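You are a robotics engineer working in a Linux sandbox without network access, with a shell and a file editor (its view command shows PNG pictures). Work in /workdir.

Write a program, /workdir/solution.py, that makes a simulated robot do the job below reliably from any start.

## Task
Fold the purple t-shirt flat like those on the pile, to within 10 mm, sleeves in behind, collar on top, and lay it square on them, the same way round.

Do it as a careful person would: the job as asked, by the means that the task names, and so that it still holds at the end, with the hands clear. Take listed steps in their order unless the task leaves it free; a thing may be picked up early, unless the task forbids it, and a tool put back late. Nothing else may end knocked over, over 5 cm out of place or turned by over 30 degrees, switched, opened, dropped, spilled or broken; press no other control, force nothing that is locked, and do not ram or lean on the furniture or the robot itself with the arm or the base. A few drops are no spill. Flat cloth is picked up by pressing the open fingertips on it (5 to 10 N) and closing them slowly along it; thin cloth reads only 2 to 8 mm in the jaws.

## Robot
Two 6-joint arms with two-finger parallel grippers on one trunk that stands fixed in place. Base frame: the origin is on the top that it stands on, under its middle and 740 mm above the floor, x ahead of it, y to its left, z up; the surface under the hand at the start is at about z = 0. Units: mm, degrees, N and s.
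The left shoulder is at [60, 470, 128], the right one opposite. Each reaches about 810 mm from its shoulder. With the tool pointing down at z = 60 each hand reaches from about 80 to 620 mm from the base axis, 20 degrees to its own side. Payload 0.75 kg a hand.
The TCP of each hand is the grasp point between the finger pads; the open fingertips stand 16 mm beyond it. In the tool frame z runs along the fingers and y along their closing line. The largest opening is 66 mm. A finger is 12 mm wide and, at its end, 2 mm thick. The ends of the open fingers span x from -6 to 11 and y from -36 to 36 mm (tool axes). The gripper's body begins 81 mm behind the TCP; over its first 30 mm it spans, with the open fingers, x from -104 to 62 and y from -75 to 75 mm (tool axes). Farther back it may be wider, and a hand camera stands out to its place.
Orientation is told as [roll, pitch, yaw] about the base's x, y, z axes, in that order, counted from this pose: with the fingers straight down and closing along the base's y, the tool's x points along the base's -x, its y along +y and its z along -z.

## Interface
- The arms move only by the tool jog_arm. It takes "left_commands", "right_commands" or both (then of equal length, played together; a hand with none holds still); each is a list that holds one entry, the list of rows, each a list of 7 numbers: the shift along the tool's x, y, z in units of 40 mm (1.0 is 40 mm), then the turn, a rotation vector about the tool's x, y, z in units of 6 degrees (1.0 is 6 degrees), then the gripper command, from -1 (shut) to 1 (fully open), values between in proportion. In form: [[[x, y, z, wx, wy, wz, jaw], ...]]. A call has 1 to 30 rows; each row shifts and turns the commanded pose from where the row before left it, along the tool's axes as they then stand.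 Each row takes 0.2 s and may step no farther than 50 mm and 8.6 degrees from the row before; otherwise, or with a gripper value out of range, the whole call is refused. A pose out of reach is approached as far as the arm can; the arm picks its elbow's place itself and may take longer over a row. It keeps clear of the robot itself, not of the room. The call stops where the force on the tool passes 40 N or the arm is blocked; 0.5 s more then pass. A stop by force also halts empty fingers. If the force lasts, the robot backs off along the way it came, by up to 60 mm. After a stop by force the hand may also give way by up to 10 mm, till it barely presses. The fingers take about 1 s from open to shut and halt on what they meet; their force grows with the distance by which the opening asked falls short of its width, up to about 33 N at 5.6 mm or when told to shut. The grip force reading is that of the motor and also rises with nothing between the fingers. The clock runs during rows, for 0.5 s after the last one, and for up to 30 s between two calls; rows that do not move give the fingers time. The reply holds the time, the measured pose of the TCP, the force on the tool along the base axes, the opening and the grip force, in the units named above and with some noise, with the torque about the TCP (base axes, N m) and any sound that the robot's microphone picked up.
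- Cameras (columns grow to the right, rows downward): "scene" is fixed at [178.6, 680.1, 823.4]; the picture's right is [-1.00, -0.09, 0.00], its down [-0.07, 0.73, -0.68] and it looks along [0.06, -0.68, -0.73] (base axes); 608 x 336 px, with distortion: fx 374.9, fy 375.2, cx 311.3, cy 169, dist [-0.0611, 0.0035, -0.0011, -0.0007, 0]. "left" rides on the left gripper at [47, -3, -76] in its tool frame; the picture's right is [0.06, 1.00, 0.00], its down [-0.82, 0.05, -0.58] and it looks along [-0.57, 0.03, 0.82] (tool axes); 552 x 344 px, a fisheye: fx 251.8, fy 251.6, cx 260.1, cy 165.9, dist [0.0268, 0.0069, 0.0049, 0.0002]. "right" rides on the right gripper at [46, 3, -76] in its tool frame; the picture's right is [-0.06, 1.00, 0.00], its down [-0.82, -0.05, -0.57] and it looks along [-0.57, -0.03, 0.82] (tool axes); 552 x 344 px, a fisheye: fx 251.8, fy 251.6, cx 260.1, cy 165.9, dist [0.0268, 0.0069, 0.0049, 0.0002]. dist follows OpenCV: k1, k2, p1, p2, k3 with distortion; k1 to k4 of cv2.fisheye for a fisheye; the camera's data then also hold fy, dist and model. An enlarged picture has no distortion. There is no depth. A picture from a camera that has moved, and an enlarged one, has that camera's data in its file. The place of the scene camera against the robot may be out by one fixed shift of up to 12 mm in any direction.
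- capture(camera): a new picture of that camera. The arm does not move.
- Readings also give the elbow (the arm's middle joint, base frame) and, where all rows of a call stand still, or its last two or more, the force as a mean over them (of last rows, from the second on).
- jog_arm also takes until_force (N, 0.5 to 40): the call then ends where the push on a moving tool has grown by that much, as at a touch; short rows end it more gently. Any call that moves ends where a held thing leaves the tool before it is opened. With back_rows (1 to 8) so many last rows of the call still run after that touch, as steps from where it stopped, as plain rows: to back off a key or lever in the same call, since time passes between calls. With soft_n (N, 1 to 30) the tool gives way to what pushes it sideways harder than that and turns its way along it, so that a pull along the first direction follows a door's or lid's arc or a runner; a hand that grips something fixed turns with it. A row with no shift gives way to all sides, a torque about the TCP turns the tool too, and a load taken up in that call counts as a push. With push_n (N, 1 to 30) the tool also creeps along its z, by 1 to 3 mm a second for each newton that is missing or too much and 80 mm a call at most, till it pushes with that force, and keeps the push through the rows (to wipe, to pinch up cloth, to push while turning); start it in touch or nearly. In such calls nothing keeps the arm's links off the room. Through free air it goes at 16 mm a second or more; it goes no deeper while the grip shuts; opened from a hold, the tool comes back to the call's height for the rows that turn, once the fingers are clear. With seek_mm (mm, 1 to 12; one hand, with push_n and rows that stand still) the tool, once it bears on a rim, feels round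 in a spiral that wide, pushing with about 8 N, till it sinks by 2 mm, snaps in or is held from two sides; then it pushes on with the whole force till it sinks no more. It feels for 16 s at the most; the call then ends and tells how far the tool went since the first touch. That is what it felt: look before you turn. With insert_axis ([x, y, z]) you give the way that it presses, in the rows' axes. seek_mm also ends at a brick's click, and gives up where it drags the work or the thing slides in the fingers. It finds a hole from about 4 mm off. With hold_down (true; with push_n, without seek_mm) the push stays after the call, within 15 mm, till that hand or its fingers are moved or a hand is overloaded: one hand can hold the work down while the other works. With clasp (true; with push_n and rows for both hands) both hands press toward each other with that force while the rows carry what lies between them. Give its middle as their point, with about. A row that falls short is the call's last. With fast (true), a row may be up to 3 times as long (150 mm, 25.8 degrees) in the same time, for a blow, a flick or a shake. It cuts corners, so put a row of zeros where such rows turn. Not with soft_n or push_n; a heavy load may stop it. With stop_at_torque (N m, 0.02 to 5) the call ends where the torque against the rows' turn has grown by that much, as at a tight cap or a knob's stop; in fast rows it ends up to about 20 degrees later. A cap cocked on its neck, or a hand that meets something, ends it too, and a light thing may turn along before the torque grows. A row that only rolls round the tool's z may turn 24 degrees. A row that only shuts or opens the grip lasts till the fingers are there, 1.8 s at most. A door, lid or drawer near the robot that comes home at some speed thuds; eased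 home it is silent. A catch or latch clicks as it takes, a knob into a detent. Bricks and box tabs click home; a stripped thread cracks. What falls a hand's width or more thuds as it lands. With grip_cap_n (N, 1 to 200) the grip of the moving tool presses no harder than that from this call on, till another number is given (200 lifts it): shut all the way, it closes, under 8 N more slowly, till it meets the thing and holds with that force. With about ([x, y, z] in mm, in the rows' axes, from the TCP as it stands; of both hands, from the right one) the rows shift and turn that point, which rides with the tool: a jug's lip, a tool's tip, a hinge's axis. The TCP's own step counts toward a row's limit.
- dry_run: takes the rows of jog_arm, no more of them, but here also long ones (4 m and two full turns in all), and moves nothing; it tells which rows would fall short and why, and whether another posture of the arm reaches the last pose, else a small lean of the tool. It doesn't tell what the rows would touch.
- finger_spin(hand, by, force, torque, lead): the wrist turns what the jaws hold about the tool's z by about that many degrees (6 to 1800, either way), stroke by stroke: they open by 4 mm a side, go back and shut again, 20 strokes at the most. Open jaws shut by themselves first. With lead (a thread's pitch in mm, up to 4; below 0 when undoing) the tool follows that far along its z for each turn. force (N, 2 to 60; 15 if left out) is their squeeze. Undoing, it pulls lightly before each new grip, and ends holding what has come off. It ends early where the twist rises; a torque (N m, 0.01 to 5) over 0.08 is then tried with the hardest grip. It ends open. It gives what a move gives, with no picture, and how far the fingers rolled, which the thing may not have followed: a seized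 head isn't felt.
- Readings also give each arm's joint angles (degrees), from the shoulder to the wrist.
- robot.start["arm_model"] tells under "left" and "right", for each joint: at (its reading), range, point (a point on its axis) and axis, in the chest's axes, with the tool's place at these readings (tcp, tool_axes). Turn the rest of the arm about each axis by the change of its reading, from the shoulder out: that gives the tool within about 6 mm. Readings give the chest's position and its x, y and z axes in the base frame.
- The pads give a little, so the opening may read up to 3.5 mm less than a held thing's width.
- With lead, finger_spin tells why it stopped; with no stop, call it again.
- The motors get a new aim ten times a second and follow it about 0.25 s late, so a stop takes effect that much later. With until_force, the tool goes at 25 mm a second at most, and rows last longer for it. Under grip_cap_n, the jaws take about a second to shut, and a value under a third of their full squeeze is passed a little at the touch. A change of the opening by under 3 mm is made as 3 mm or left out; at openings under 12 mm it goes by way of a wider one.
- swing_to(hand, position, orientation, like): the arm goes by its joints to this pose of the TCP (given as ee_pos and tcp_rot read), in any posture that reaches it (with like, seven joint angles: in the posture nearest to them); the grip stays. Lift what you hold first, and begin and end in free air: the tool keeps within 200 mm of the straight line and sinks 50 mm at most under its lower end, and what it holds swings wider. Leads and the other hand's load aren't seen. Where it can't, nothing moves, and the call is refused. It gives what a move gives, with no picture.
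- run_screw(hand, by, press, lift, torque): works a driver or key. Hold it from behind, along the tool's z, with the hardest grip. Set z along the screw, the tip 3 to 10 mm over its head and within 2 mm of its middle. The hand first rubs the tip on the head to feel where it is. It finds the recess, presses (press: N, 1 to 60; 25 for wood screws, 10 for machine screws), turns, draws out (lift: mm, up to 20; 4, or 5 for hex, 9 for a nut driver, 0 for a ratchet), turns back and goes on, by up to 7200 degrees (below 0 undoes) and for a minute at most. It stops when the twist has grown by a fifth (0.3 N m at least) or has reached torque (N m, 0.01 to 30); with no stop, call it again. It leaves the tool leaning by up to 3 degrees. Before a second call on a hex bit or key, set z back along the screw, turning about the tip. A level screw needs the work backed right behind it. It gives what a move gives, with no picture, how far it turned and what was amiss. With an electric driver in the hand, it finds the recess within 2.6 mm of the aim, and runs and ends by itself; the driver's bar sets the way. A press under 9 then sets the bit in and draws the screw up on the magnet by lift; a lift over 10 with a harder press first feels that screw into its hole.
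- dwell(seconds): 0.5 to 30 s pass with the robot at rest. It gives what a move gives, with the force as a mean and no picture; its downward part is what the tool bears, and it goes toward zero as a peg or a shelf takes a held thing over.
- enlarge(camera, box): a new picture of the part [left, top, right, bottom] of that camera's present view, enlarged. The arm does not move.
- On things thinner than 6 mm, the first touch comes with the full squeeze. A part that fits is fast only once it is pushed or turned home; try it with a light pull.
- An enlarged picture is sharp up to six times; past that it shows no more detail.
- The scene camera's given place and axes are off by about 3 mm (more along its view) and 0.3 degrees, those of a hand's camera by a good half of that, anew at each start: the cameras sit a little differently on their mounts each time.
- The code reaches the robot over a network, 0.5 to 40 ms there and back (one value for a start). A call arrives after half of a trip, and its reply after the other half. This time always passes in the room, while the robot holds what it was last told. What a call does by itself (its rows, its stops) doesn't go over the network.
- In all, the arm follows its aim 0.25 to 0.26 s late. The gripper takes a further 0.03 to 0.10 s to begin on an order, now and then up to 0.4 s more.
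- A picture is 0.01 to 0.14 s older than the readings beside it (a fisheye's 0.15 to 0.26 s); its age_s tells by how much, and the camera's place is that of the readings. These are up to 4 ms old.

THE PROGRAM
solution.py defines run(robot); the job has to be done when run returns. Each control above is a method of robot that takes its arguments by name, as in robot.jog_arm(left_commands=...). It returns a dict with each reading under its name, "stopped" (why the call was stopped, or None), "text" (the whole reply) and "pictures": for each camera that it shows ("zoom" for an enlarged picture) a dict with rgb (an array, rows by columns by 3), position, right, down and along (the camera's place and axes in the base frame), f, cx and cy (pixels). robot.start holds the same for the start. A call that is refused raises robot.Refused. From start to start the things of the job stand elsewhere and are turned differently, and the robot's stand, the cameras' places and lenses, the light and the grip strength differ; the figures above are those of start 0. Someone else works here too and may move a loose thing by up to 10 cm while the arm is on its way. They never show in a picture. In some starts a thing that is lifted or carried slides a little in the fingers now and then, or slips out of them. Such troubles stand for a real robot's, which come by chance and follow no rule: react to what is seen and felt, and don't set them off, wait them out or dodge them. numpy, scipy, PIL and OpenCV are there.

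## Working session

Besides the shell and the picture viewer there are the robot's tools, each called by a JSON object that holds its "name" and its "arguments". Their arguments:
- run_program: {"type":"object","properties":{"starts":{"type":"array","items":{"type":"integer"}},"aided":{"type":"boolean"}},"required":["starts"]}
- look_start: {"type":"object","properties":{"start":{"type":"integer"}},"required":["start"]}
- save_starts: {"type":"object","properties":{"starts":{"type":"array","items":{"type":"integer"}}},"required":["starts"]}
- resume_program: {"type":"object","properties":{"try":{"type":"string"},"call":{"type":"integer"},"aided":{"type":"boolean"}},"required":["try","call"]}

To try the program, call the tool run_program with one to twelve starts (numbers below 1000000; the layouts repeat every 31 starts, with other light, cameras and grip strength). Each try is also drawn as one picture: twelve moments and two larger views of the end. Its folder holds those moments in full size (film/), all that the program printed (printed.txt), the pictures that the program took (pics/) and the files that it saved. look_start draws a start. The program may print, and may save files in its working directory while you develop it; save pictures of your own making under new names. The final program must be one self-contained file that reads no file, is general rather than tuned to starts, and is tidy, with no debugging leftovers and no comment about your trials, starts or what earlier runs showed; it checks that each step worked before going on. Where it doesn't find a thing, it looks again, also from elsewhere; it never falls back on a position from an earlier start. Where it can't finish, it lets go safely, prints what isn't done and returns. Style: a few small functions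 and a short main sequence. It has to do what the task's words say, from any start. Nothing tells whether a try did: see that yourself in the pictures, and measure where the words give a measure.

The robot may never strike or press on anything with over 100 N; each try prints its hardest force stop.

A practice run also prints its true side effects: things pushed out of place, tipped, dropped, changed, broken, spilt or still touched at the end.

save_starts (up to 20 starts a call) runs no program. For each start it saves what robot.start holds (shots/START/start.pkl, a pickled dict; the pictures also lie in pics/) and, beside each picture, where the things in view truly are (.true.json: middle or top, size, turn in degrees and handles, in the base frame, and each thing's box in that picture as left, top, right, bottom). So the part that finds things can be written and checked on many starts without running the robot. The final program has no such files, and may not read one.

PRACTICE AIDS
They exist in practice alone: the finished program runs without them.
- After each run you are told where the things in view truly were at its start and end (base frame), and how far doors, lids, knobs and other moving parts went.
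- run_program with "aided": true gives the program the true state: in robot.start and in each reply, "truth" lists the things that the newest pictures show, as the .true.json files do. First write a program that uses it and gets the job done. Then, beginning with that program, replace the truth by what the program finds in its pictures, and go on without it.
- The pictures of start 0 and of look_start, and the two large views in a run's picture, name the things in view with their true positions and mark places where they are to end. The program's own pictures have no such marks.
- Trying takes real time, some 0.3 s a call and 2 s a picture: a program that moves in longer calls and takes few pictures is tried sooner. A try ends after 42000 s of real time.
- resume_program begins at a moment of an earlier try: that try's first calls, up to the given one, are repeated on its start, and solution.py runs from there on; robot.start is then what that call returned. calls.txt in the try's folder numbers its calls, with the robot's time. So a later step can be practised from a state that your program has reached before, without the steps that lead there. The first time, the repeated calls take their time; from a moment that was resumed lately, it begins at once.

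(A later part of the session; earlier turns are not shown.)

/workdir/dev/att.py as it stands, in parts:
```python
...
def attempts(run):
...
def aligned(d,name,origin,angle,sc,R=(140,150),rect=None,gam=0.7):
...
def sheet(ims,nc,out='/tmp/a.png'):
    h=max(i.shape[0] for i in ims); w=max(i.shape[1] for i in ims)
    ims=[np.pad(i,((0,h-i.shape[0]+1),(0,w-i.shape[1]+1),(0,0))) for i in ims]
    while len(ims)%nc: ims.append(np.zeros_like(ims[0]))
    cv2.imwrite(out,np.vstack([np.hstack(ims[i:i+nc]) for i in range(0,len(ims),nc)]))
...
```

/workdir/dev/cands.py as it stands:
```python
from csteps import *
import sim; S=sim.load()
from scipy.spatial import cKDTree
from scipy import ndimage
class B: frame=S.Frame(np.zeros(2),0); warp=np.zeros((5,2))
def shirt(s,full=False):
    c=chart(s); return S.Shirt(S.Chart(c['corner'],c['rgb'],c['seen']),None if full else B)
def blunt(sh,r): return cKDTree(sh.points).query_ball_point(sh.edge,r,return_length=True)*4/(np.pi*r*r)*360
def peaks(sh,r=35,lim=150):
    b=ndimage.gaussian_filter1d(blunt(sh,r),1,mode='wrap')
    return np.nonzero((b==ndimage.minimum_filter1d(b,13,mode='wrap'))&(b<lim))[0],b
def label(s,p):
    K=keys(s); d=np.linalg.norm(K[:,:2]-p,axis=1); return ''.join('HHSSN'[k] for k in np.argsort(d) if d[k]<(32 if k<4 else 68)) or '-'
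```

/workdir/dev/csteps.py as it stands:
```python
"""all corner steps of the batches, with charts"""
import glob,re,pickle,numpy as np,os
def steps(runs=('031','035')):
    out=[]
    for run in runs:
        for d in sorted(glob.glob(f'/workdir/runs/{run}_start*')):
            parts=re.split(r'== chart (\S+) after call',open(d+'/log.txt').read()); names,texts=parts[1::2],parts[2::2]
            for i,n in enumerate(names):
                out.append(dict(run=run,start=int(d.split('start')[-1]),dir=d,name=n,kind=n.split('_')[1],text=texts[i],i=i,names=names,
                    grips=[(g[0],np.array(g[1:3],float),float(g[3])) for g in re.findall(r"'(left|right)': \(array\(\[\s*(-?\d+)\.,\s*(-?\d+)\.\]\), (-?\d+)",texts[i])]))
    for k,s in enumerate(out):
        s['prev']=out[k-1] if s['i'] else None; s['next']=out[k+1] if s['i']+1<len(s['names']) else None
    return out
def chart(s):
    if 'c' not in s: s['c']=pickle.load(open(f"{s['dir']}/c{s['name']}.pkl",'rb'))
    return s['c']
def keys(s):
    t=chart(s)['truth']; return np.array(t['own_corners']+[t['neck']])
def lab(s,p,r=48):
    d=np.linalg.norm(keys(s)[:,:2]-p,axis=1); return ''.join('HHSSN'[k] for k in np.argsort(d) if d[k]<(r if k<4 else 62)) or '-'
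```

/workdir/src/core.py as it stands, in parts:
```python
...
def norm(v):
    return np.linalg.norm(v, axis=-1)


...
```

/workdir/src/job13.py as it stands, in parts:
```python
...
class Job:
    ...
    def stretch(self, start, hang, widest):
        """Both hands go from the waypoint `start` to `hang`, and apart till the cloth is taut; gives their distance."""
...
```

View /tmp/a.png

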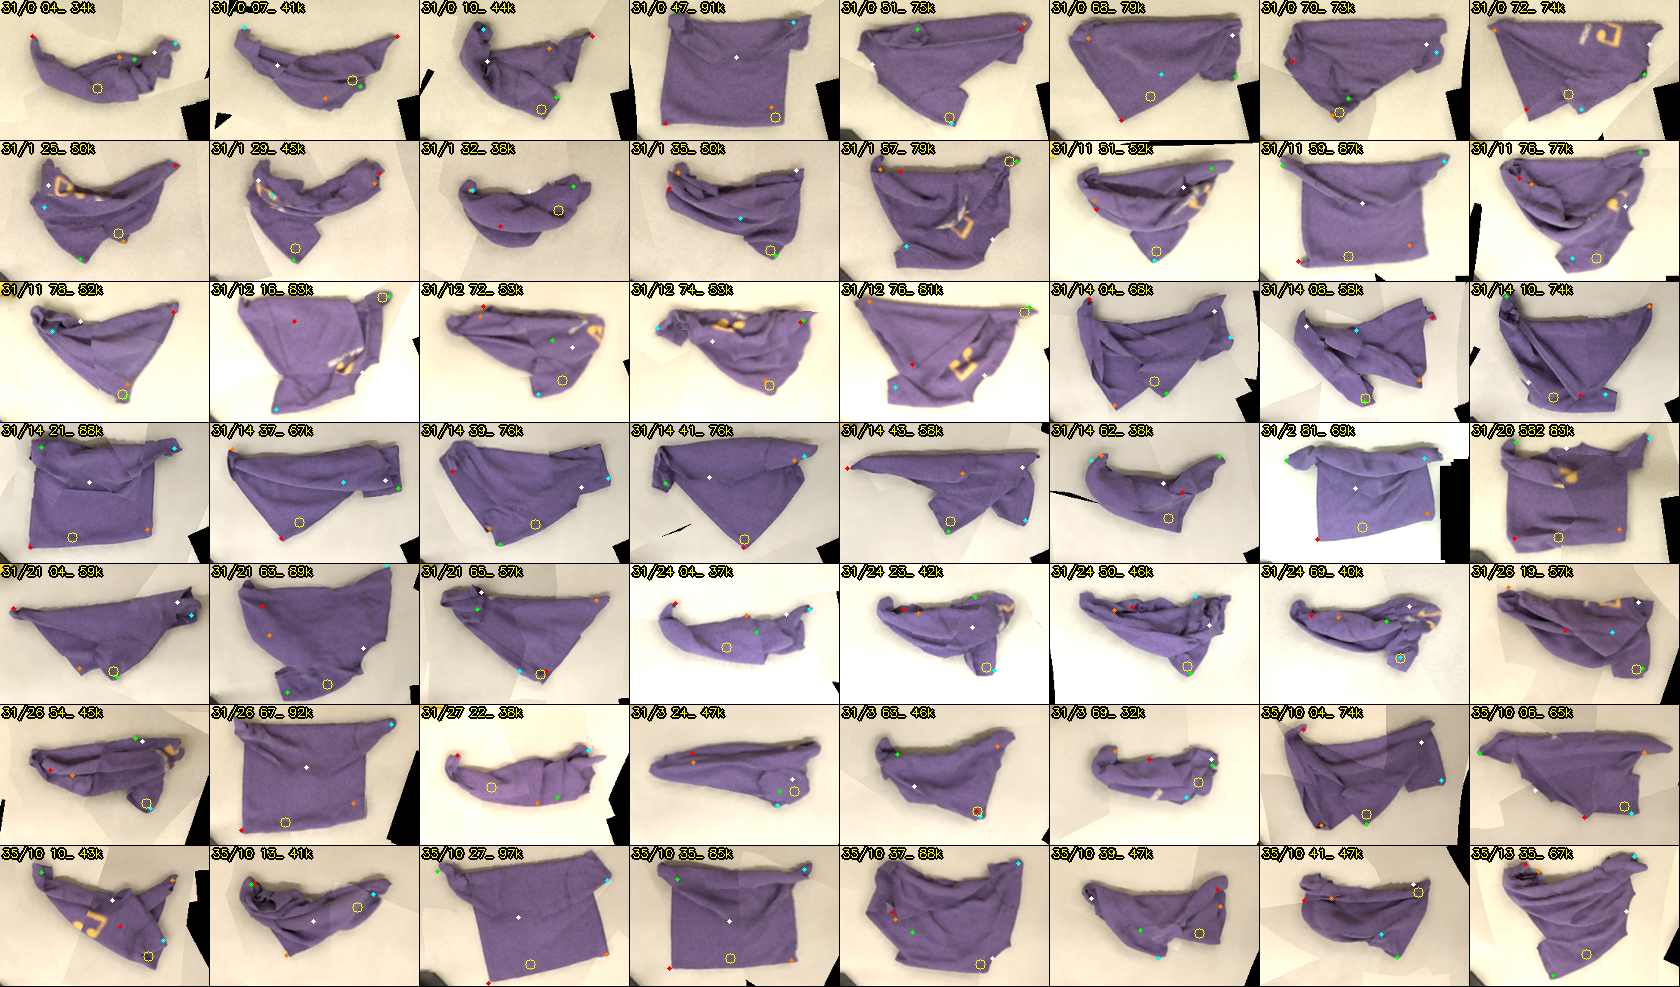

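```bash
cd /workdir/dev; cat > t23.py <<'E'
from cands import *
import cv2,sys,att
ims=[]
for s in steps():
    if s['kind']!='rope' or not s['next'] or not s['next']['next'] or s['next']['kind']!='corners': continue
    p=s['prev']; a=lab(p,p['grips'][-1][1]); b=lab(s,s['grips'][0][1])
    if a!='H': continue
    g=s['grips'][0][1]; mid=np.array([345,g[1]+90]); sc=.6
    im=att.aligned(s['dir'],s['name'],mid,0,sc,R=(140,135),gam=.8)
    e=g-mid; cv2.circle(im,(int((140-e[1])*sc),int((135-e[0])*sc)),5,(0,255,255),1)
    end=np.array(re.findall(r"array\(\[\s*(345)\.,\s*(\d+)\., 125",p['text'])[-1],float); w=re.findall(r'stretch \S+ (\S+)',s['text'])
    ims.append((b,att.label(im,f"{b} {np.linalg.norm(g-end):.0f} {float(w[-1]) if w else 0:.0f} {s['next']['next']['kind'][:3]}")))
print(len(ims)); att.sheet([i for _,i in sorted(ims,key=lambda x:x[0])][:77],11)
E
python3 t23.py
```

```text
70
```

View /tmp/a.png

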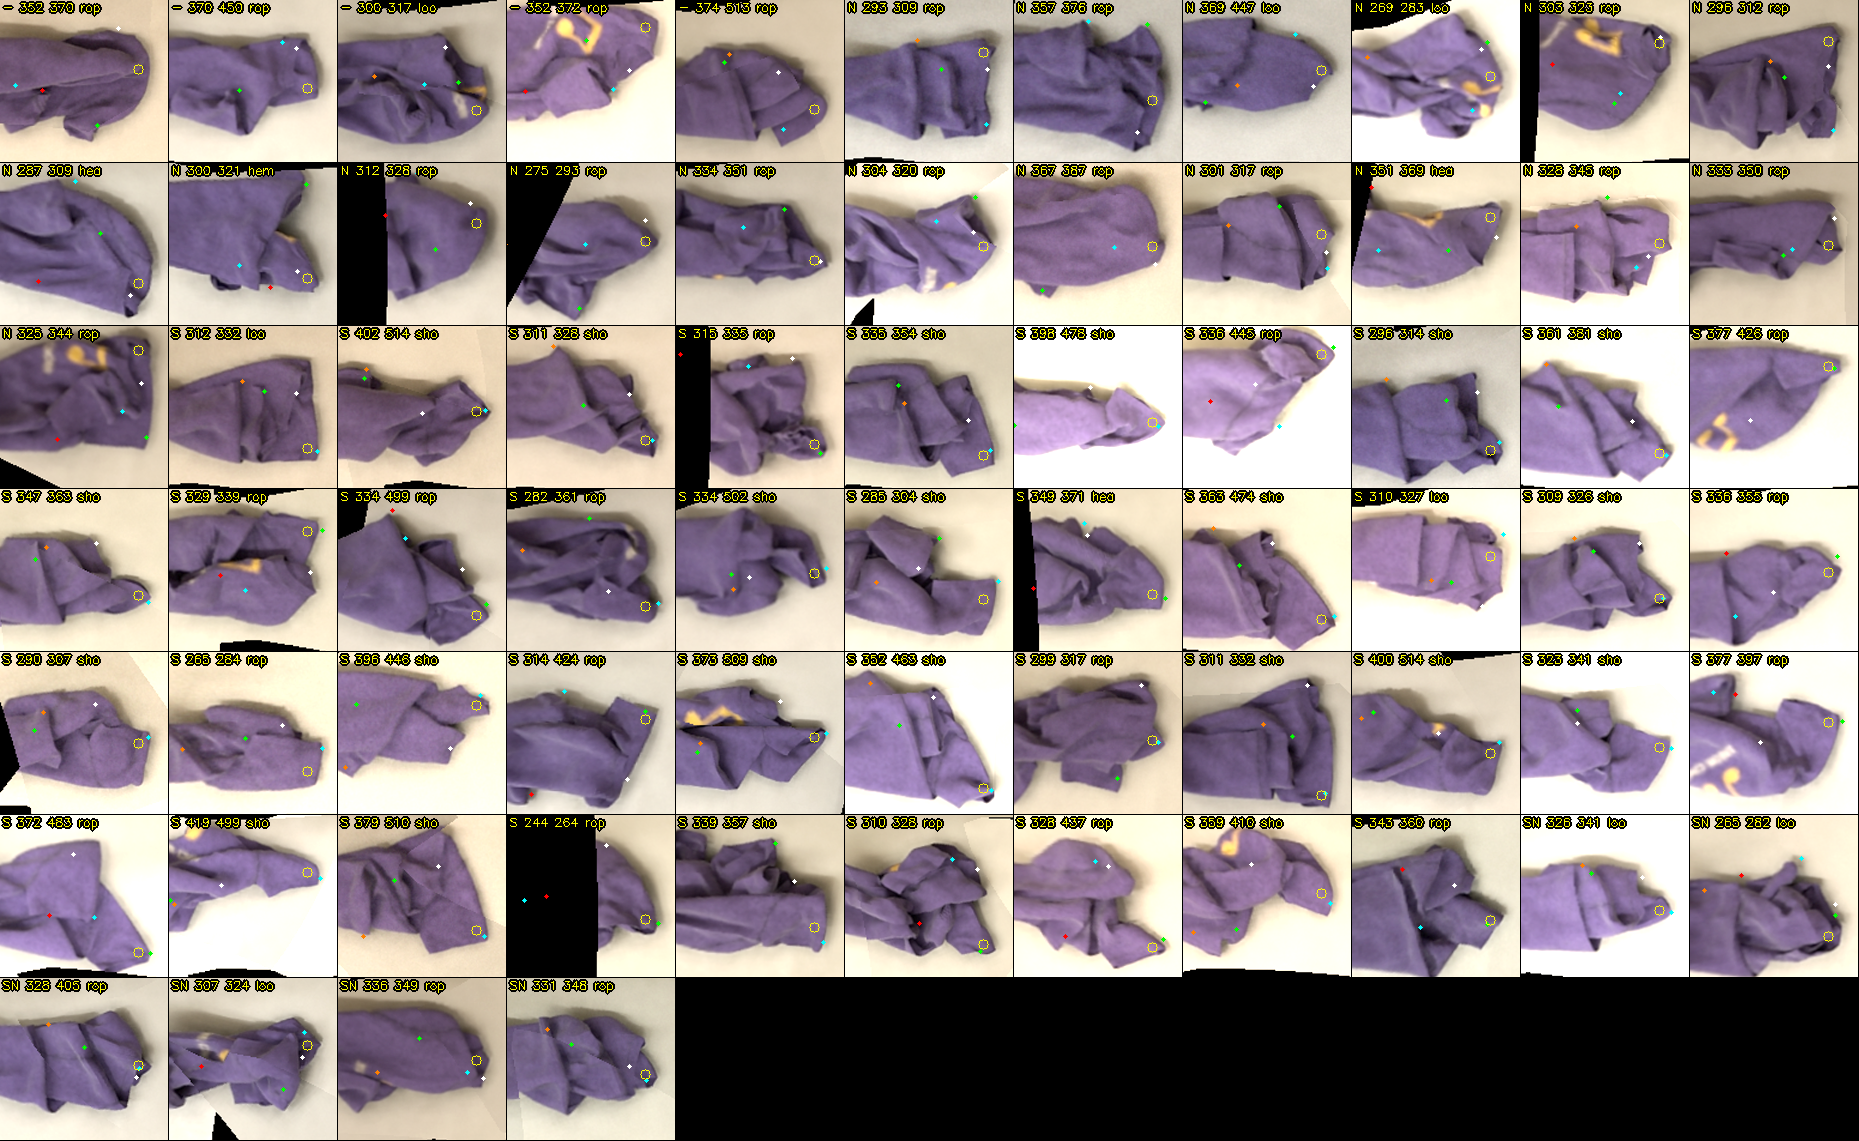

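```bash
cd /workdir/dev; cat > t24.py <<'E'
from csteps import *
import collections
R=collections.defaultdict(list); n=0
for s in steps():
    if s['kind']!='rope' or not s['next'] or not s['next']['next'] or s['next']['kind']!='corners': continue
    p=s['prev']; a=lab(p,p['grips'][-1][1]); b=lab(s,s['grips'][0][1])
    w=np.array(re.findall(r'^stretch (\S+) (\S+)',s['text'],re.M),float)
    F=re.findall(r'follow<stretch.*?F=\[.*?, (-?\d+), .*?gap=(\S+).*?F=\[.*?, (-?\d+), .*?gap=(\S+)',s['text'])
    ok=s['next']['next']['kind'] in('shoulders','hem'); area=float(re.search(r'area (\S+)',s['next']['text'])[1])
    if (a,b) in(('H','S'),('S','H'),('S','S')) and len(w):
        R[int(w[-1,0]//50*50)].append((ok,area)); n+=1
        if n%3==0: print(s['run'],s['start'],a,b,f'{w[0,0]:.0f}..{w[-1,0]:.0f}','deficit',(w[:,0]-w[:,1]).round().astype(int).tolist(),'Fy',[int(f[2])-int(f[0]) for f in F],'gaps',F[-1][1],F[-1][3],f'{area/1000:.0f}k',ok)
for k in sorted(R): print(k,len(R[k]),np.mean(R[k],0))
E
python3 t24.py
```

```text
031 0 S H 269..269 deficit [12] Fy [-2, -5] gaps 5.2 2.8 44k False
031 0 S S 309..309 deficit [10] Fy [0, 3] gaps 7.0 3.5 91k False
031 0 S H 346..376 deficit [9, 12] Fy [4, -3, 13] gaps 7.0 4.5 65k True
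031 1 S H 354..384 deficit [9, 10] Fy [-2, -3, 10] gaps 3.4 4.4 75k True
031 1 S S 391..421 deficit [8, 9] Fy [5, 10, -3] gaps 2.1 3.9 99k True
031 12 H S 427..487 deficit [8, 9, 10] Fy [4, 9, 9, 12] gaps 4.5 3.1 97k True
031 12 S H 378..378 deficit [9] Fy [1, 9] gaps 4.2 3.5 72k False
031 12 S S 364..364 deficit [15] Fy [7, 9] gaps 1.0 4.2 83k True
031 14 S S 347..347 deficit [13] Fy [-1, -2] gaps 7.3 3.4 88k False
031 14 S H 381..381 deficit [10] Fy [0, 9] gaps 4.9 3.6 93k True
031 2 H S 407..437 deficit [7, 11] Fy [0, 5, 11] gaps 4.4 4.4 87k False
031 2 S H 418..478 deficit [6, 9, 10] Fy [1, 10, 5, 9] gaps 3.5 4.2 84k False
031 2 S H 425..520 deficit [-3, -3, 3, 6, 6] Fy [6, 8, -3, 14, 20, 7] gaps 3.3 4.6 61k True
031 20 S S 304..304 deficit [14] Fy [-2, 11] gaps 3.0 6.5 68k True
031 20 S H 407..407 deficit [13] Fy [-1, 10] gaps 3.5 2.8 79k True
031 21 S H 439..520 deficit [2, 4, 8, 14] Fy [6, -2, 1, 14, 16] gaps 3.4 6.5 80k True
031 21 H S 312..372 deficit [5, 7, 11] Fy [-1, -2, -2, 12] gaps 4.1 4.8 89k False
031 24 S S 362..362 deficit [11] Fy [4, -3] gaps 3.8 4.6 90k True
031 24 S H 389..389 deficit [11] Fy [2, 7] gaps 4.1 4.1 88k True
031 26 H S 380..380 deficit [9] Fy [0, 10] gaps 3.2 3.6 76k False
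031 26 S S 393..393 deficit [10] Fy [-3, 8] gaps 4.7 4.0 86k True
031 27 H S 340..340 deficit [13] Fy [4, -4] gaps 4.3 6.4 38k False
031 27 S H 362..362 deficit [17] Fy [5, 8] gaps 4.5 3.8 72k False
031 3 S H 395..395 deficit [10] Fy [0, 7] gaps 3.0 4.4 93k True
031 3 S H 401..401 deficit [13] Fy [7, 10] gaps 4.5 3.8 70k True
035 10 S S 371..371 deficit [14] Fy [-3, 9] gaps 3.8 4.2 85k True
035 10 S S 369..369 deficit [14] Fy [-2, 10] gaps 6.8 4.6 85k False
035 13 H S 295..295 deficit [11] Fy [4, 4] gaps 5.2 4.4 67k False
035 17 H S 344..434 deficit [7, 7, 8, 10] Fy [-2, 9, -2, 9, 12] gaps 3.7 5.9 70k False
035 18 H S 383..473 deficit [6, 7, 9, 9] Fy [0, 8, -3, 10, 11] gaps 4.2 3.3 99k True
035 19 S H 360..360 deficit [17] Fy [7, 11] gaps 3.5 3.5 68k True
035 21 S H 363..363 deficit [13] Fy [6, 7] gaps 4.8 3.7 64k False
035 24 S S 395..395 deficit [9] Fy [7, 10] gaps 2.0 4.1 92k True
035 25 S H 427..427 deficit [9] Fy [1, -5] gaps 4.2 3.7 93k True
035 25 H S 410..520 deficit [4, 4, 5, 8, 10] Fy [7, -3, 4, 11, 14, 2] gaps 5.1 4.9 86k True
035 26 S S 406..520 deficit [-1, -1, 1, 4, 8] Fy [6, -4, 9, 10, 15, 6] gaps 4.0 4.3 90k False
035 27 S H 369..369 deficit [11] Fy [5, -5] gaps 3.4 4.8 81k False
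035 27 H S 358..448 deficit [8, 8, 8, 11] Fy [3, 7, 11, -1, 12] gaps 4.3 3.8 86k False
035 28 S S 353..353 deficit [18] Fy [-1, -5] gaps 3.9 4.6 86k True
035 4 H S 373..373 deficit [13] Fy [3, 0] gaps 3.4 4.7 82k False
250 3 [    0.         59469.33333333]
300 24 [5.41666667e-01 7.31718333e+04]
350 50 [6.6000e-01 8.1556e+04]
400 16 [6.2500e-01 8.5574e+04]
450 13 [3.84615385e-01 8.63969231e+04]
500 16 [8.12500e-01 9.06435e+04]
```

```bash
cd /workdir/dev; cat > t25.py <<'E'
from csteps import *
import collections
n=0
for s in steps():
    if not s['next'] : continue
    w=np.array(re.findall(r'^stretch (\S+) (\S+)',s['text'],re.M),float)
    if not len(w): continue
    F=re.findall(r'follow<stretch.*?F=\[.*?, (-?\d+), .*?gap=(\S+).*?F=\[.*?, (-?\d+), .*?gap=(\S+)',s['text'])
    d=(w[:,0]-w[:,1]).round().astype(int).tolist(); k=s['next']['kind']
    m=re.search(r'area (\S+)',s['next']['text']); area=float(m[1]) if m else 0
    line=f"{s['run']} {s['start']} {k} {w[0,0]:.0f}..{w[-1,0]:.0f} def {d} Fy {[int(f[2])-int(f[0]) for f in F][-len(d)-1:]} gaps {F[-1][1]} {F[-1][3]} {area/1000:.0f}k"
    if k=='corners' and (d[-1]>17 or int(F[-1][2])-int(F[-1][0])>17): print(line)
    if k=='shoulders' and s['run']=='035': print('     ',line,[x.split('_')[1] for x in s['names'][s['i']+2:s['i']+4]])
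E
python3 t25.py | sort; grep -h "Letting go\|TROUBLE" ../runs/03[15]_start*/log.txt | sort | uniq -c
```

```text
      035 10 shoulders 282..282 def [13] Fy [-9, 13] gaps 3.0 3.0 138k ['smooth', 'rope']
      035 10 shoulders 289..289 def [16] Fy [0, 14] gaps 2.7 2.3 131k ['smooth', 'shoulders']
      035 10 shoulders 296..296 def [9] Fy [-4, 13] gaps 2.7 3.0 131k ['smooth', 'rope']
      035 10 shoulders 318..318 def [12] Fy [-1, 10] gaps 4.2 3.4 122k ['smooth', 'shoulders']
      035 13 shoulders 268..268 def [18] Fy [-1, 4] gaps 2.6 2.2 126k ['smooth', 'shoulders']
      035 13 shoulders 272..272 def [12] Fy [-7, 11] gaps 3.3 3.0 131k ['smooth', 'rope']
      035 13 shoulders 274..274 def [20] Fy [-7, 11] gaps 3.0 2.6 133k ['smooth', 'rope']
      035 13 shoulders 318..318 def [14] Fy [2, 13] gaps 3.3 2.6 113k ['shoulders', 'smooth']
      035 13 shoulders 331..331 def [17] Fy [3, 9] gaps 4.1 3.0 133k ['smooth', 'heap']
      035 13 shoulders 334..334 def [13] Fy [3, 11] gaps 3.0 3.7 141k ['smooth', 'sleeve']
      035 13 shoulders 342..370 def [6, 17] Fy [2, 11, 0] gaps 5.2 3.0 135k ['smooth', 'heap']
      035 13 shoulders 361..361 def [15] Fy [7, 1] gaps 4.8 3.0 139k ['smooth', 'sleeve']
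      035 17 shoulders 346..346 def [16] Fy [2, 9] gaps 3.7 3.0 132k ['heap', 'shoulders']
      035 17 shoulders 350..350 def [33] Fy [7, 2] gaps 1.9 3.3 136k ['heap', 'loosen']
      035 17 shoulders 351..370 def [8, 19] Fy [5, -1, 12] gaps 3.0 3.7 138k ['heap', 'loosen']
      035 17 shoulders 370..370 def [11] Fy [4, 7] gaps 2.2 3.3 137k ['heap', 'shoulders']
      035 18 shoulders 365..370 def [8, 12] Fy [-1, 10, 5] gaps 3.3 2.4 143k ['smooth', 'sleeve']
      035 19 shoulders 290..290 def [19] Fy [5, 14] gaps 3.8 4.6 134k ['smooth', 'sleeve']
      035 19 shoulders 291..291 def [9] Fy [6, 0] gaps 3.8 3.5 111k ['shoulders', 'smooth']
      035 19 shoulders 307..307 def [10] Fy [5, 9] gaps 3.8 4.3 125k ['smooth', 'rope']
      035 19 shoulders 310..310 def [9] Fy [8, -1] gaps 2.7 2.4 125k ['smooth', 'shoulders']
      035 19 shoulders 328..328 def [10] Fy [-4, 11] gaps 3.0 3.8 137k ['smooth', 'sleeve']
      035 19 shoulders 330..330 def [10] Fy [7, 11] gaps 3.0 3.5 133k ['smooth', 'sleeve']
      035 21 shoulders 309..309 def [16] Fy [0, 14] gaps 3.7 2.7 121k ['rope', 'corners']
      035 21 shoulders 358..358 def [10] Fy [6, 11] gaps 3.1 2.4 140k ['smooth', 'sleeve']
      035 24 shoulders 287..287 def [16] Fy [5, 11] gaps 2.3 3.8 137k ['smooth', 'rope']
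      035 24 shoulders 298..298 def [24] Fy [-2, 17] gaps 2.6 2.9 136k ['smooth', 'sleeve']
      035 24 shoulders 329..370 def [3, 3, 11] Fy [1, 11, -1, 11] gaps 1.7 2.3 123k ['smooth', 'shoulders']
      035 24 shoulders 334..364 def [8, 25] Fy [5, 2, 14] gaps 2.6 2.9 140k ['smooth', 'shoulders']
      035 24 shoulders 342..342 def [16] Fy [1, -3] gaps 2.9 2.3 143k ['smooth', 'sleeve']
      035 25 shoulders 334..334 def [17] Fy [2, 12] gaps 3.1 3.1 139k ['smooth', 'sleeve']
      035 25 shoulders 354..370 def [7, 13] Fy [2, 0, 7] gaps 2.4 2.7 143k ['smooth', 'sleeve']
      035 25 shoulders 361..361 def [13] Fy [7, 0] gaps 2.4 4.2 130k ['smooth', 'heap']
      035 25 shoulders 370..370 def [9] Fy [5, 0] gaps 3.4 2.4 132k ['smooth', 'heap']
      035 26 shoulders 310..310 def [12] Fy [-3, 11] gaps 2.9 4.0 138k ['smooth', 'sleeve']
      035 26 shoulders 324..324 def [14] Fy [-1, 9] gaps 3.2 2.2 86k ['rope', 'corners']
      035 27 shoulders 283..283 def [20] Fy [0, 13] gaps 2.9 5.5 133k ['smooth', 'rope']
      035 27 shoulders 314..314 def [14] Fy [1, 12] gaps 4.5 3.9 122k ['smooth', 'shoulders']
      035 27 shoulders 363..370 def [7, 12] Fy [-3, 10, 10] gaps 3.1 5.2 135k ['smooth', 'sleeve']
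      035 28 shoulders 298..298 def [15] Fy [-3, 1] gaps 4.3 3.4 105k ['rope', 'corners']
      035 28 shoulders 301..301 def [25] Fy [1, 15] gaps 2.9 3.0 142k ['smooth', 'sleeve']
      035 28 shoulders 324..370 def [9, 8, 18] Fy [-1, 9, -1, 8] gaps 3.0 1.9 133k ['smooth', 'shoulders']
      035 4 shoulders 336..366 def [8, 21] Fy [-2, 12, 3] gaps 4.3 2.8 141k ['heap', 'sleeve']
      035 4 shoulders 353..370 def [8, 15] Fy [10, 10, 2] gaps 3.4 2.8 135k ['heap', 'sleeve']
      035 4 shoulders 364..364 def [11] Fy [3, -3] gaps 8.1 2.8 124k ['heap', 'heap']
031 11 corners 359..449 def [-3, 2, 5, 13] Fy [4, -3, 6, 3, 20] gaps 6.1 5.8 73k
031 11 corners 403..463 def [1, 6, 11] Fy [6, -3, 4, 18] gaps 5.0 4.3 97k
031 2 corners 387..507 def [4, 7, 8, 8, 13] Fy [0, 5, 11, 0, 7, 18] gaps 4.8 3.1 94k
031 20 corners 327..327 def [19] Fy [-2, 1] gaps 4.8 4.8 76k
031 20 corners 339..339 def [19] Fy [2, -5] gaps 6.5 4.2 80k
031 20 corners 360..360 def [21] Fy [0, 4] gaps 4.0 3.5 77k
031 20 corners 368..368 def [22] Fy [2, 2] gaps 3.8 3.2 83k
031 27 corners 319..319 def [18] Fy [7, 11] gaps 5.2 5.2 60k
035 10 corners 408..498 def [1, 4, 7, 10] Fy [7, -4, 9, 11, 18] gaps 3.4 3.4 97k
035 19 corners 396..486 def [7, 5, 9, 15] Fy [-2, 10, 10, -2, 19] gaps 3.8 5.4 75k
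035 28 corners 337..337 def [18] Fy [-1, 11] gaps 3.8 4.2 63k
035 28 corners 353..353 def [18] Fy [-1, -5] gaps 3.9 4.6 86k
      2 Letting go: a hand has not got all layers
      6 Letting go: a pose was out of reach
      6 Letting go: the cloth is out of reach
     25 Letting go: the pinch caught nothing
      1 Letting go: the shirt did not come flat
     14 Letting go: the shirt is not in view
      1 TROUBLE 2 a pose was out of reach
      1 TROUBLE This attempt ends: a side did not stay folded
      1 TROUBLE This attempt ends: stopped in row 4 (right hand): the held thing left the tool; the commanded pose is now the measured one
      3 TROUBLE This attempt ends: the cloth could not be pinched
      1 TROUBLE This attempt ends: the cloth is not in the jaws
      2 TROUBLE This attempt ends: the cloth is out of reach
     22 TROUBLE This attempt ends: the shirt did not come flat
      6 TROUBLE a pose was out of reach
      1 TROUBLE stopped in row 3 (right hand): the held thing left the tool; the commanded pose is now the measured one
      1 TROUBLE stopped in row 4 (left hand): the held thing left the tool; the commanded pose is now the measured one
      1 TROUBLE the cloth is not in the jaws
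    541 TROUBLE the cloth is out of reach
     29 TROUBLE the pinch caught nothing
     29 TROUBLE the shirt is not in view
```

```bash
cd /workdir/dev; cat > t26.py <<'E'
from cands import *
import cv2,sys,att
ims=[]
for s in steps(('035',)):
    if s['kind']!='shoulders': continue
    p=s['prev']; w=np.array(re.findall(r'^stretch (\S+) (\S+)',p['text'],re.M),float)
    f=s['next'] if s['next'] and s['next']['kind'] in('smooth','heap') else s
    m=re.search(r'area (\S+) .*sleeves (\S+) (\S+)',f['text']); c=chart(f)
    im=att.aligned(f['dir'],f['name'],shirt(f).points.mean(0),160,.36,R=(275,255),gam=.8)
    ims.append(att.label(im,f"{s['start']} {p['kind'][:2]} {w[-1,1]:.0f} {float(m[1])/1000:.0f}k {m[2][1:]} {m[3][1:]} {f['next']['kind'][:2] if f['next'] else ''}"))
att.sheet(ims,9)
E
python3 t26.py
```

```text
(no output)
```

View /tmp/a.png

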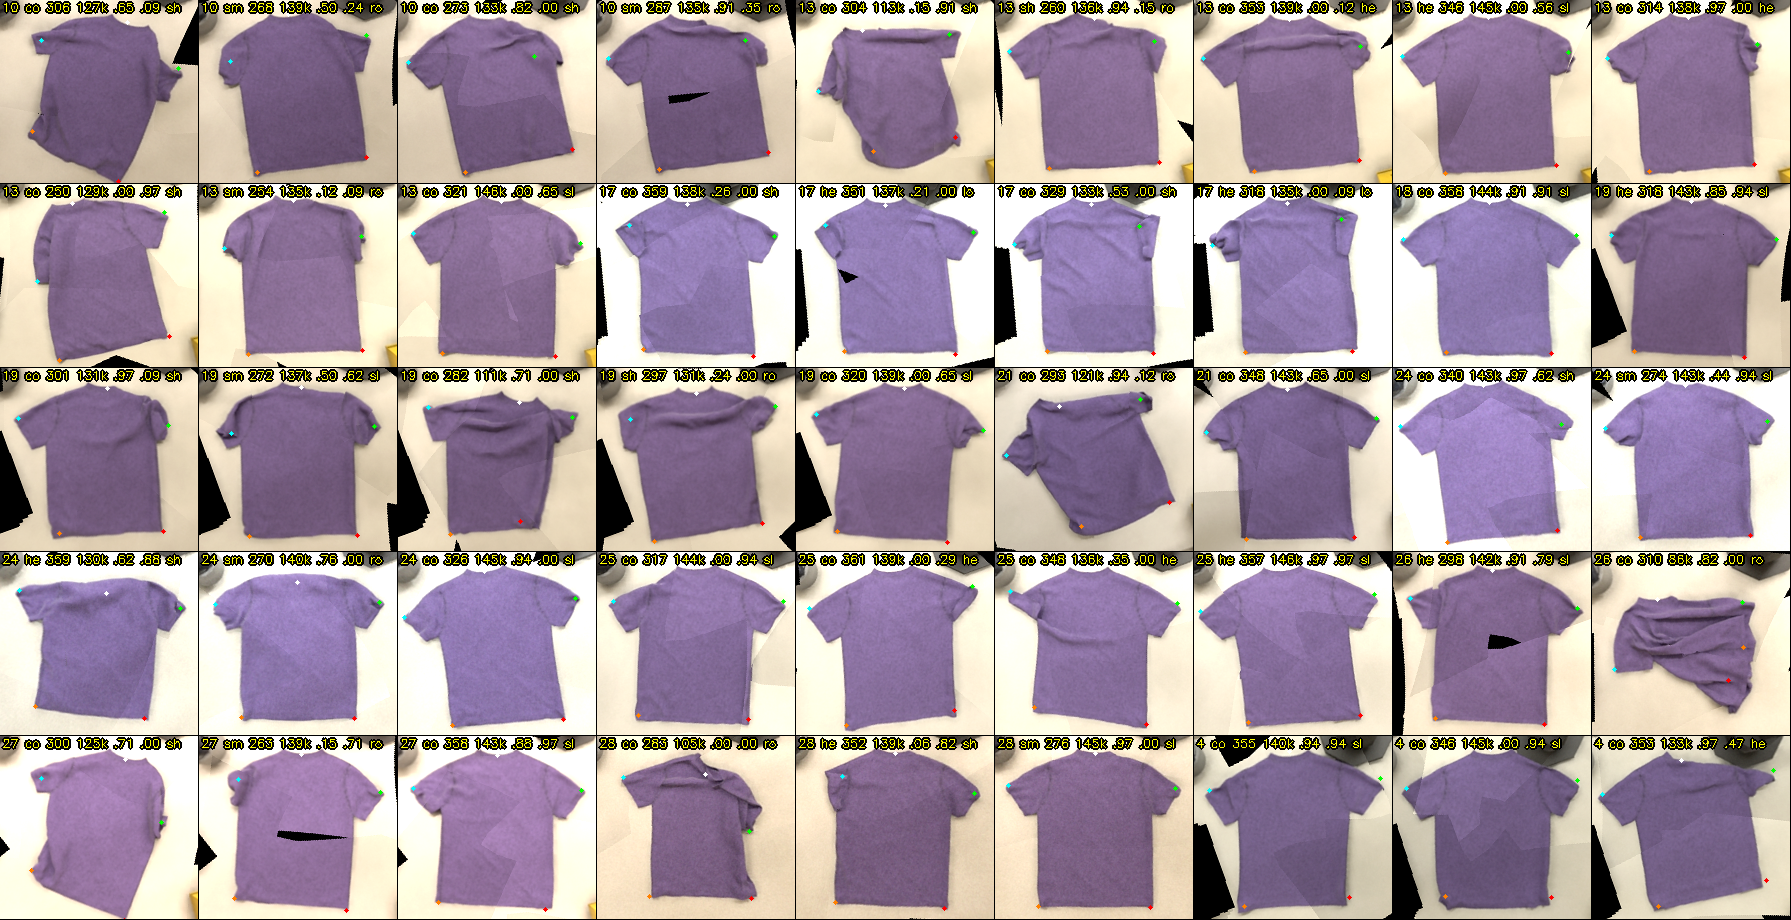

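```bash
cd /workdir/dev; cat > t27.py <<'E'
from att import *
R=[]
for run in('031','035'):
  for a in attempts(run):
    if '_sleeve' not in a['text']: continue
    l=[x for x in a['text'].split('_sleeve')[0].split('\n') if x.startswith('shirt')][-1]
    m=re.search(r'angle (\S+) shear (\S+) area (\S+) neck (\S+) sh (\S+) (\S+) hem (\S+) sides (\S+) (\S+) all (\S+) sleeves (\S+) (\S+)',l); v=[float(x) for x in m.groups()]
    s=f"{run} {a['start']:2d}#{a['k']:<2d} sl {min(v[10:]):.2f} area {v[2]/1000:.0f} shear {v[1]:2.0f} sh {min(v[4:6]):.2f} |"
    if a['pack']: p=a['pack'][0]; s+=f" t{p[1]:4.1f} w{p[2]:.0f}/{p[3]:.0f} l{p[4]:.0f} n{p[5]:3.0f} |"
    if 'judge' in a and min(a['gaps'][-1])>4.5: j=a['judge']; s+=f" W{j['body'][0]+j['body'][1]:.0f} z{j['z'].mean():.0f} f{j['fill']:.2f} max {max(a['err'].values()):.1f} {max(a['err'],key=a['err'].get)}"
    R.append((min(v[10:]),s))
for _,s in sorted(R): print(s)
E
python3 t27.py
```

```text
031 14#3  sl 0.00 area 139 shear -1 sh 1.00 | t 1.1 w184/188 l211 n-14 |
031 24#2  sl 0.00 area 132 shear  1 sh 1.00 | t 2.2 w195/198 l204 n-19 |
031 26#3  sl 0.00 area 135 shear -0 sh 1.00 | t-0.3 w171/182 l216 n -6 |
031 26#4  sl 0.00 area 136 shear  2 sh 0.67 | t-0.9 w192/192 l207 n-19 |
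031 27#2  sl 0.00 area 136 shear  0 sh 0.92 | t 3.8 w179/188 l222 n  2 |
031 14#1  sl 0.03 area 140 shear  3 sh 1.00 | t 0.6 w181/194 l221 n-11 |
031  3#1  sl 0.06 area 136 shear  1 sh 1.00 | t 6.7 w165/182 l203 n  4 |
031 14#2  sl 0.06 area 133 shear -1 sh 1.00 | t 4.2 w203/203 l209 n  2 |
031 20#24 sl 0.06 area 134 shear  1 sh 1.00 | t 3.8 w171/175 l205 n  3 | W183 z34 f0.89 max 1.4 collar
031 27#3  sl 0.06 area 135 shear  3 sh 1.00 |
031  3#2  sl 0.12 area 136 shear -1 sh 0.92 | t 2.6 w184/188 l219 n  0 |
031 24#3  sl 0.12 area 137 shear  2 sh 0.75 | t 0.6 w187/187 l216 n -4 |
031  3#4  sl 0.15 area 141 shear  0 sh 1.00 | t 2.1 w192/192 l200 n -4 | W200 z29 f0.94 max 1.3 width
031 11#2  sl 0.26 area 140 shear -1 sh 1.00 | t 4.6 w179/179 l208 n  2 |
035 25#2  sl 0.29 area 137 shear -4 sh 1.00 | t 1.4 w188/188 l210 n  1 |
031  2#2  sl 0.35 area 133 shear  4 sh 1.00 | t-4.3 w191/192 l193 n 11 | W201 z33 f0.86 max 1.8 width
031 11#1  sl 0.35 area 135 shear -5 sh 1.00 |
031  1#2  sl 0.38 area 144 shear -1 sh 1.00 | t 3.5 w186/186 l214 n  2 | W190 z29 f0.93 max 1.7 length
031  2#1  sl 0.38 area 138 shear  3 sh 1.00 | t 4.4 w165/167 l206 n  3 | W167 z29 f0.94 max 2.8 width
031  2#6  sl 0.41 area 135 shear  5 sh 1.00 | t 0.8 w177/189 l207 n -7 | W192 z27 f0.91 max 0.9 place
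035 24#1  sl 0.44 area 143 shear  2 sh 1.00 | t-1.0 w182/187 l214 n  3 | W197 z26 f0.90 max 1.9 width
031 20#1  sl 0.47 area 141 shear  2 sh 1.00 | t 2.0 w185/185 l206 n -5 | W206 z24 f0.90 max 2.7 width
031 12#3  sl 0.50 area 136 shear -1 sh 1.00 | t 2.3 w174/182 l199 n -5 | W189 z26 f0.92 max 0.9 length
035 19#2  sl 0.50 area 137 shear -1 sh 1.00 | t 2.6 w186/187 l209 n 12 | W194 z31 f0.91 max 0.9 height
031  2#3  sl 0.53 area 138 shear -1 sh 1.00 | t-0.5 w181/184 l204 n -3 | W196 z31 f0.92 max 1.0 width
031 24#1  sl 0.53 area 141 shear -1 sh 1.00 | t 5.4 w173/179 l207 n  7 |
035 13#1  sl 0.56 area 145 shear  0 sh 1.00 | t 1.4 w188/188 l203 n -6 | W193 z26 f0.92 max 1.3 place
031 12#4  sl 0.62 area 142 shear -2 sh 1.00 | t 1.1 w184/184 l207 n  0 |
031 21#4  sl 0.62 area 144 shear  3 sh 1.00 | t 5.9 w172/182 l210 n -4 |
031 27#4  sl 0.65 area 145 shear  0 sh 1.00 | t 4.4 w174/174 l212 n  7 |
035 13#2  sl 0.65 area 146 shear  1 sh 1.00 | t 1.4 w196/196 l211 n -1 | W196 z30 f0.88 max 1.4 length
035 19#3  sl 0.65 area 139 shear -2 sh 1.00 | t 0.8 w184/184 l214 n 16 | W192 z33 f0.88 max 1.4 length
035 21#1  sl 0.65 area 143 shear  2 sh 1.00 | t 1.7 w169/174 l219 n  2 |
031 11#3  sl 0.68 area 139 shear  1 sh 1.00 | t 4.1 w157/175 l209 n  1 |
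031 12#2  sl 0.68 area 137 shear  0 sh 0.58 | t-2.9 w180/182 l203 n -3 | W198 z28 f0.89 max 2.5 width
031  3#3  sl 0.71 area 141 shear -2 sh 1.00 |
031 26#1  sl 0.79 area 137 shear  5 sh 1.00 | t 1.8 w162/182 l211 n -3 |
035 26#1  sl 0.79 area 142 shear -1 sh 1.00 | t 9.0 w185/185 l212 n  6 | W185 z25 f0.94 max 0.9 collar
031  1#3  sl 0.85 area 143 shear -0 sh 1.00 | t 4.4 w175/181 l204 n 11 | W180 z30 f0.92 max 1.0 width
031 12#1  sl 0.85 area 142 shear  2 sh 1.00 | t 3.9 w164/178 l206 n -0 | W171 z35 f0.94 max 2.3 width
031 21#2  sl 0.85 area 143 shear -3 sh 1.00 | t 1.0 w177/178 l208 n  2 |
035 19#1  sl 0.85 area 143 shear -0 sh 1.00 | t 2.8 w181/181 l210 n  1 | W184 z32 f0.94 max 1.1 place
031  0#1  sl 0.88 area 137 shear  3 sh 1.00 | t-2.4 w182/182 l207 n-11 | W187 z30 f0.91 max 0.8 height
031  2#4  sl 0.88 area 137 shear -4 sh 1.00 |
031 21#1  sl 0.88 area 147 shear  1 sh 1.00 | t 0.5 w186/186 l213 n -1 |
031 27#1  sl 0.88 area 142 shear  3 sh 1.00 | t 5.1 w167/179 l218 n  0 |
035 27#1  sl 0.88 area 143 shear  0 sh 1.00 | t 1.0 w189/189 l220 n  2 | W187 z30 f0.90 max 2.7 length
035 18#1  sl 0.91 area 144 shear  3 sh 1.00 | t 1.2 w183/190 l218 n -3 |
031  2#5  sl 0.94 area 139 shear -4 sh 1.00 |
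035  4#1  sl 0.94 area 140 shear -4 sh 1.00 | t 0.2 w186/186 l215 n  6 | W192 z27 f0.92 max 0.9 length
035  4#2  sl 0.94 area 145 shear -1 sh 1.00 | t-2.2 w179/179 l211 n  5 | W177 z34 f0.91 max 1.5 width
035 24#2  sl 0.94 area 145 shear  2 sh 1.00 | t 1.2 w187/187 l213 n -5 | W205 z26 f0.93 max 2.9 width
035 25#1  sl 0.94 area 144 shear -2 sh 0.92 | t 1.5 w192/192 l205 n  2 | W188 z31 f0.87 max 1.1 squareness
031  0#2  sl 0.97 area 140 shear -3 sh 1.00 | t 3.1 w168/168 l211 n  3 | W174 z29 f0.90 max 1.9 width
031  1#1  sl 0.97 area 146 shear  0 sh 1.00 | t-1.4 w181/183 l206 n -4 | W193 z31 f0.91 max 0.9 height
031 12#5  sl 0.97 area 145 shear  1 sh 1.00 | t 1.8 w176/177 l207 n -3 | W184 z35 f0.90 max 1.0 height
031 21#3  sl 0.97 area 141 shear -3 sh 1.00 | t-0.7 w193/193 l215 n -4 |
031 26#2  sl 0.97 area 141 shear  1 sh 1.00 | t 4.0 w170/178 l202 n -4 |
035 25#3  sl 0.97 area 146 shear  3 sh 1.00 | t 0.5 w180/184 l206 n -4 | W182 z30 f0.93 max 0.9 length
035 28#1  sl 0.97 area 145 shear  1 sh 1.00 | t-3.3 w183/183 l209 n -2 | W190 z32 f0.91 max 1.6 length
```

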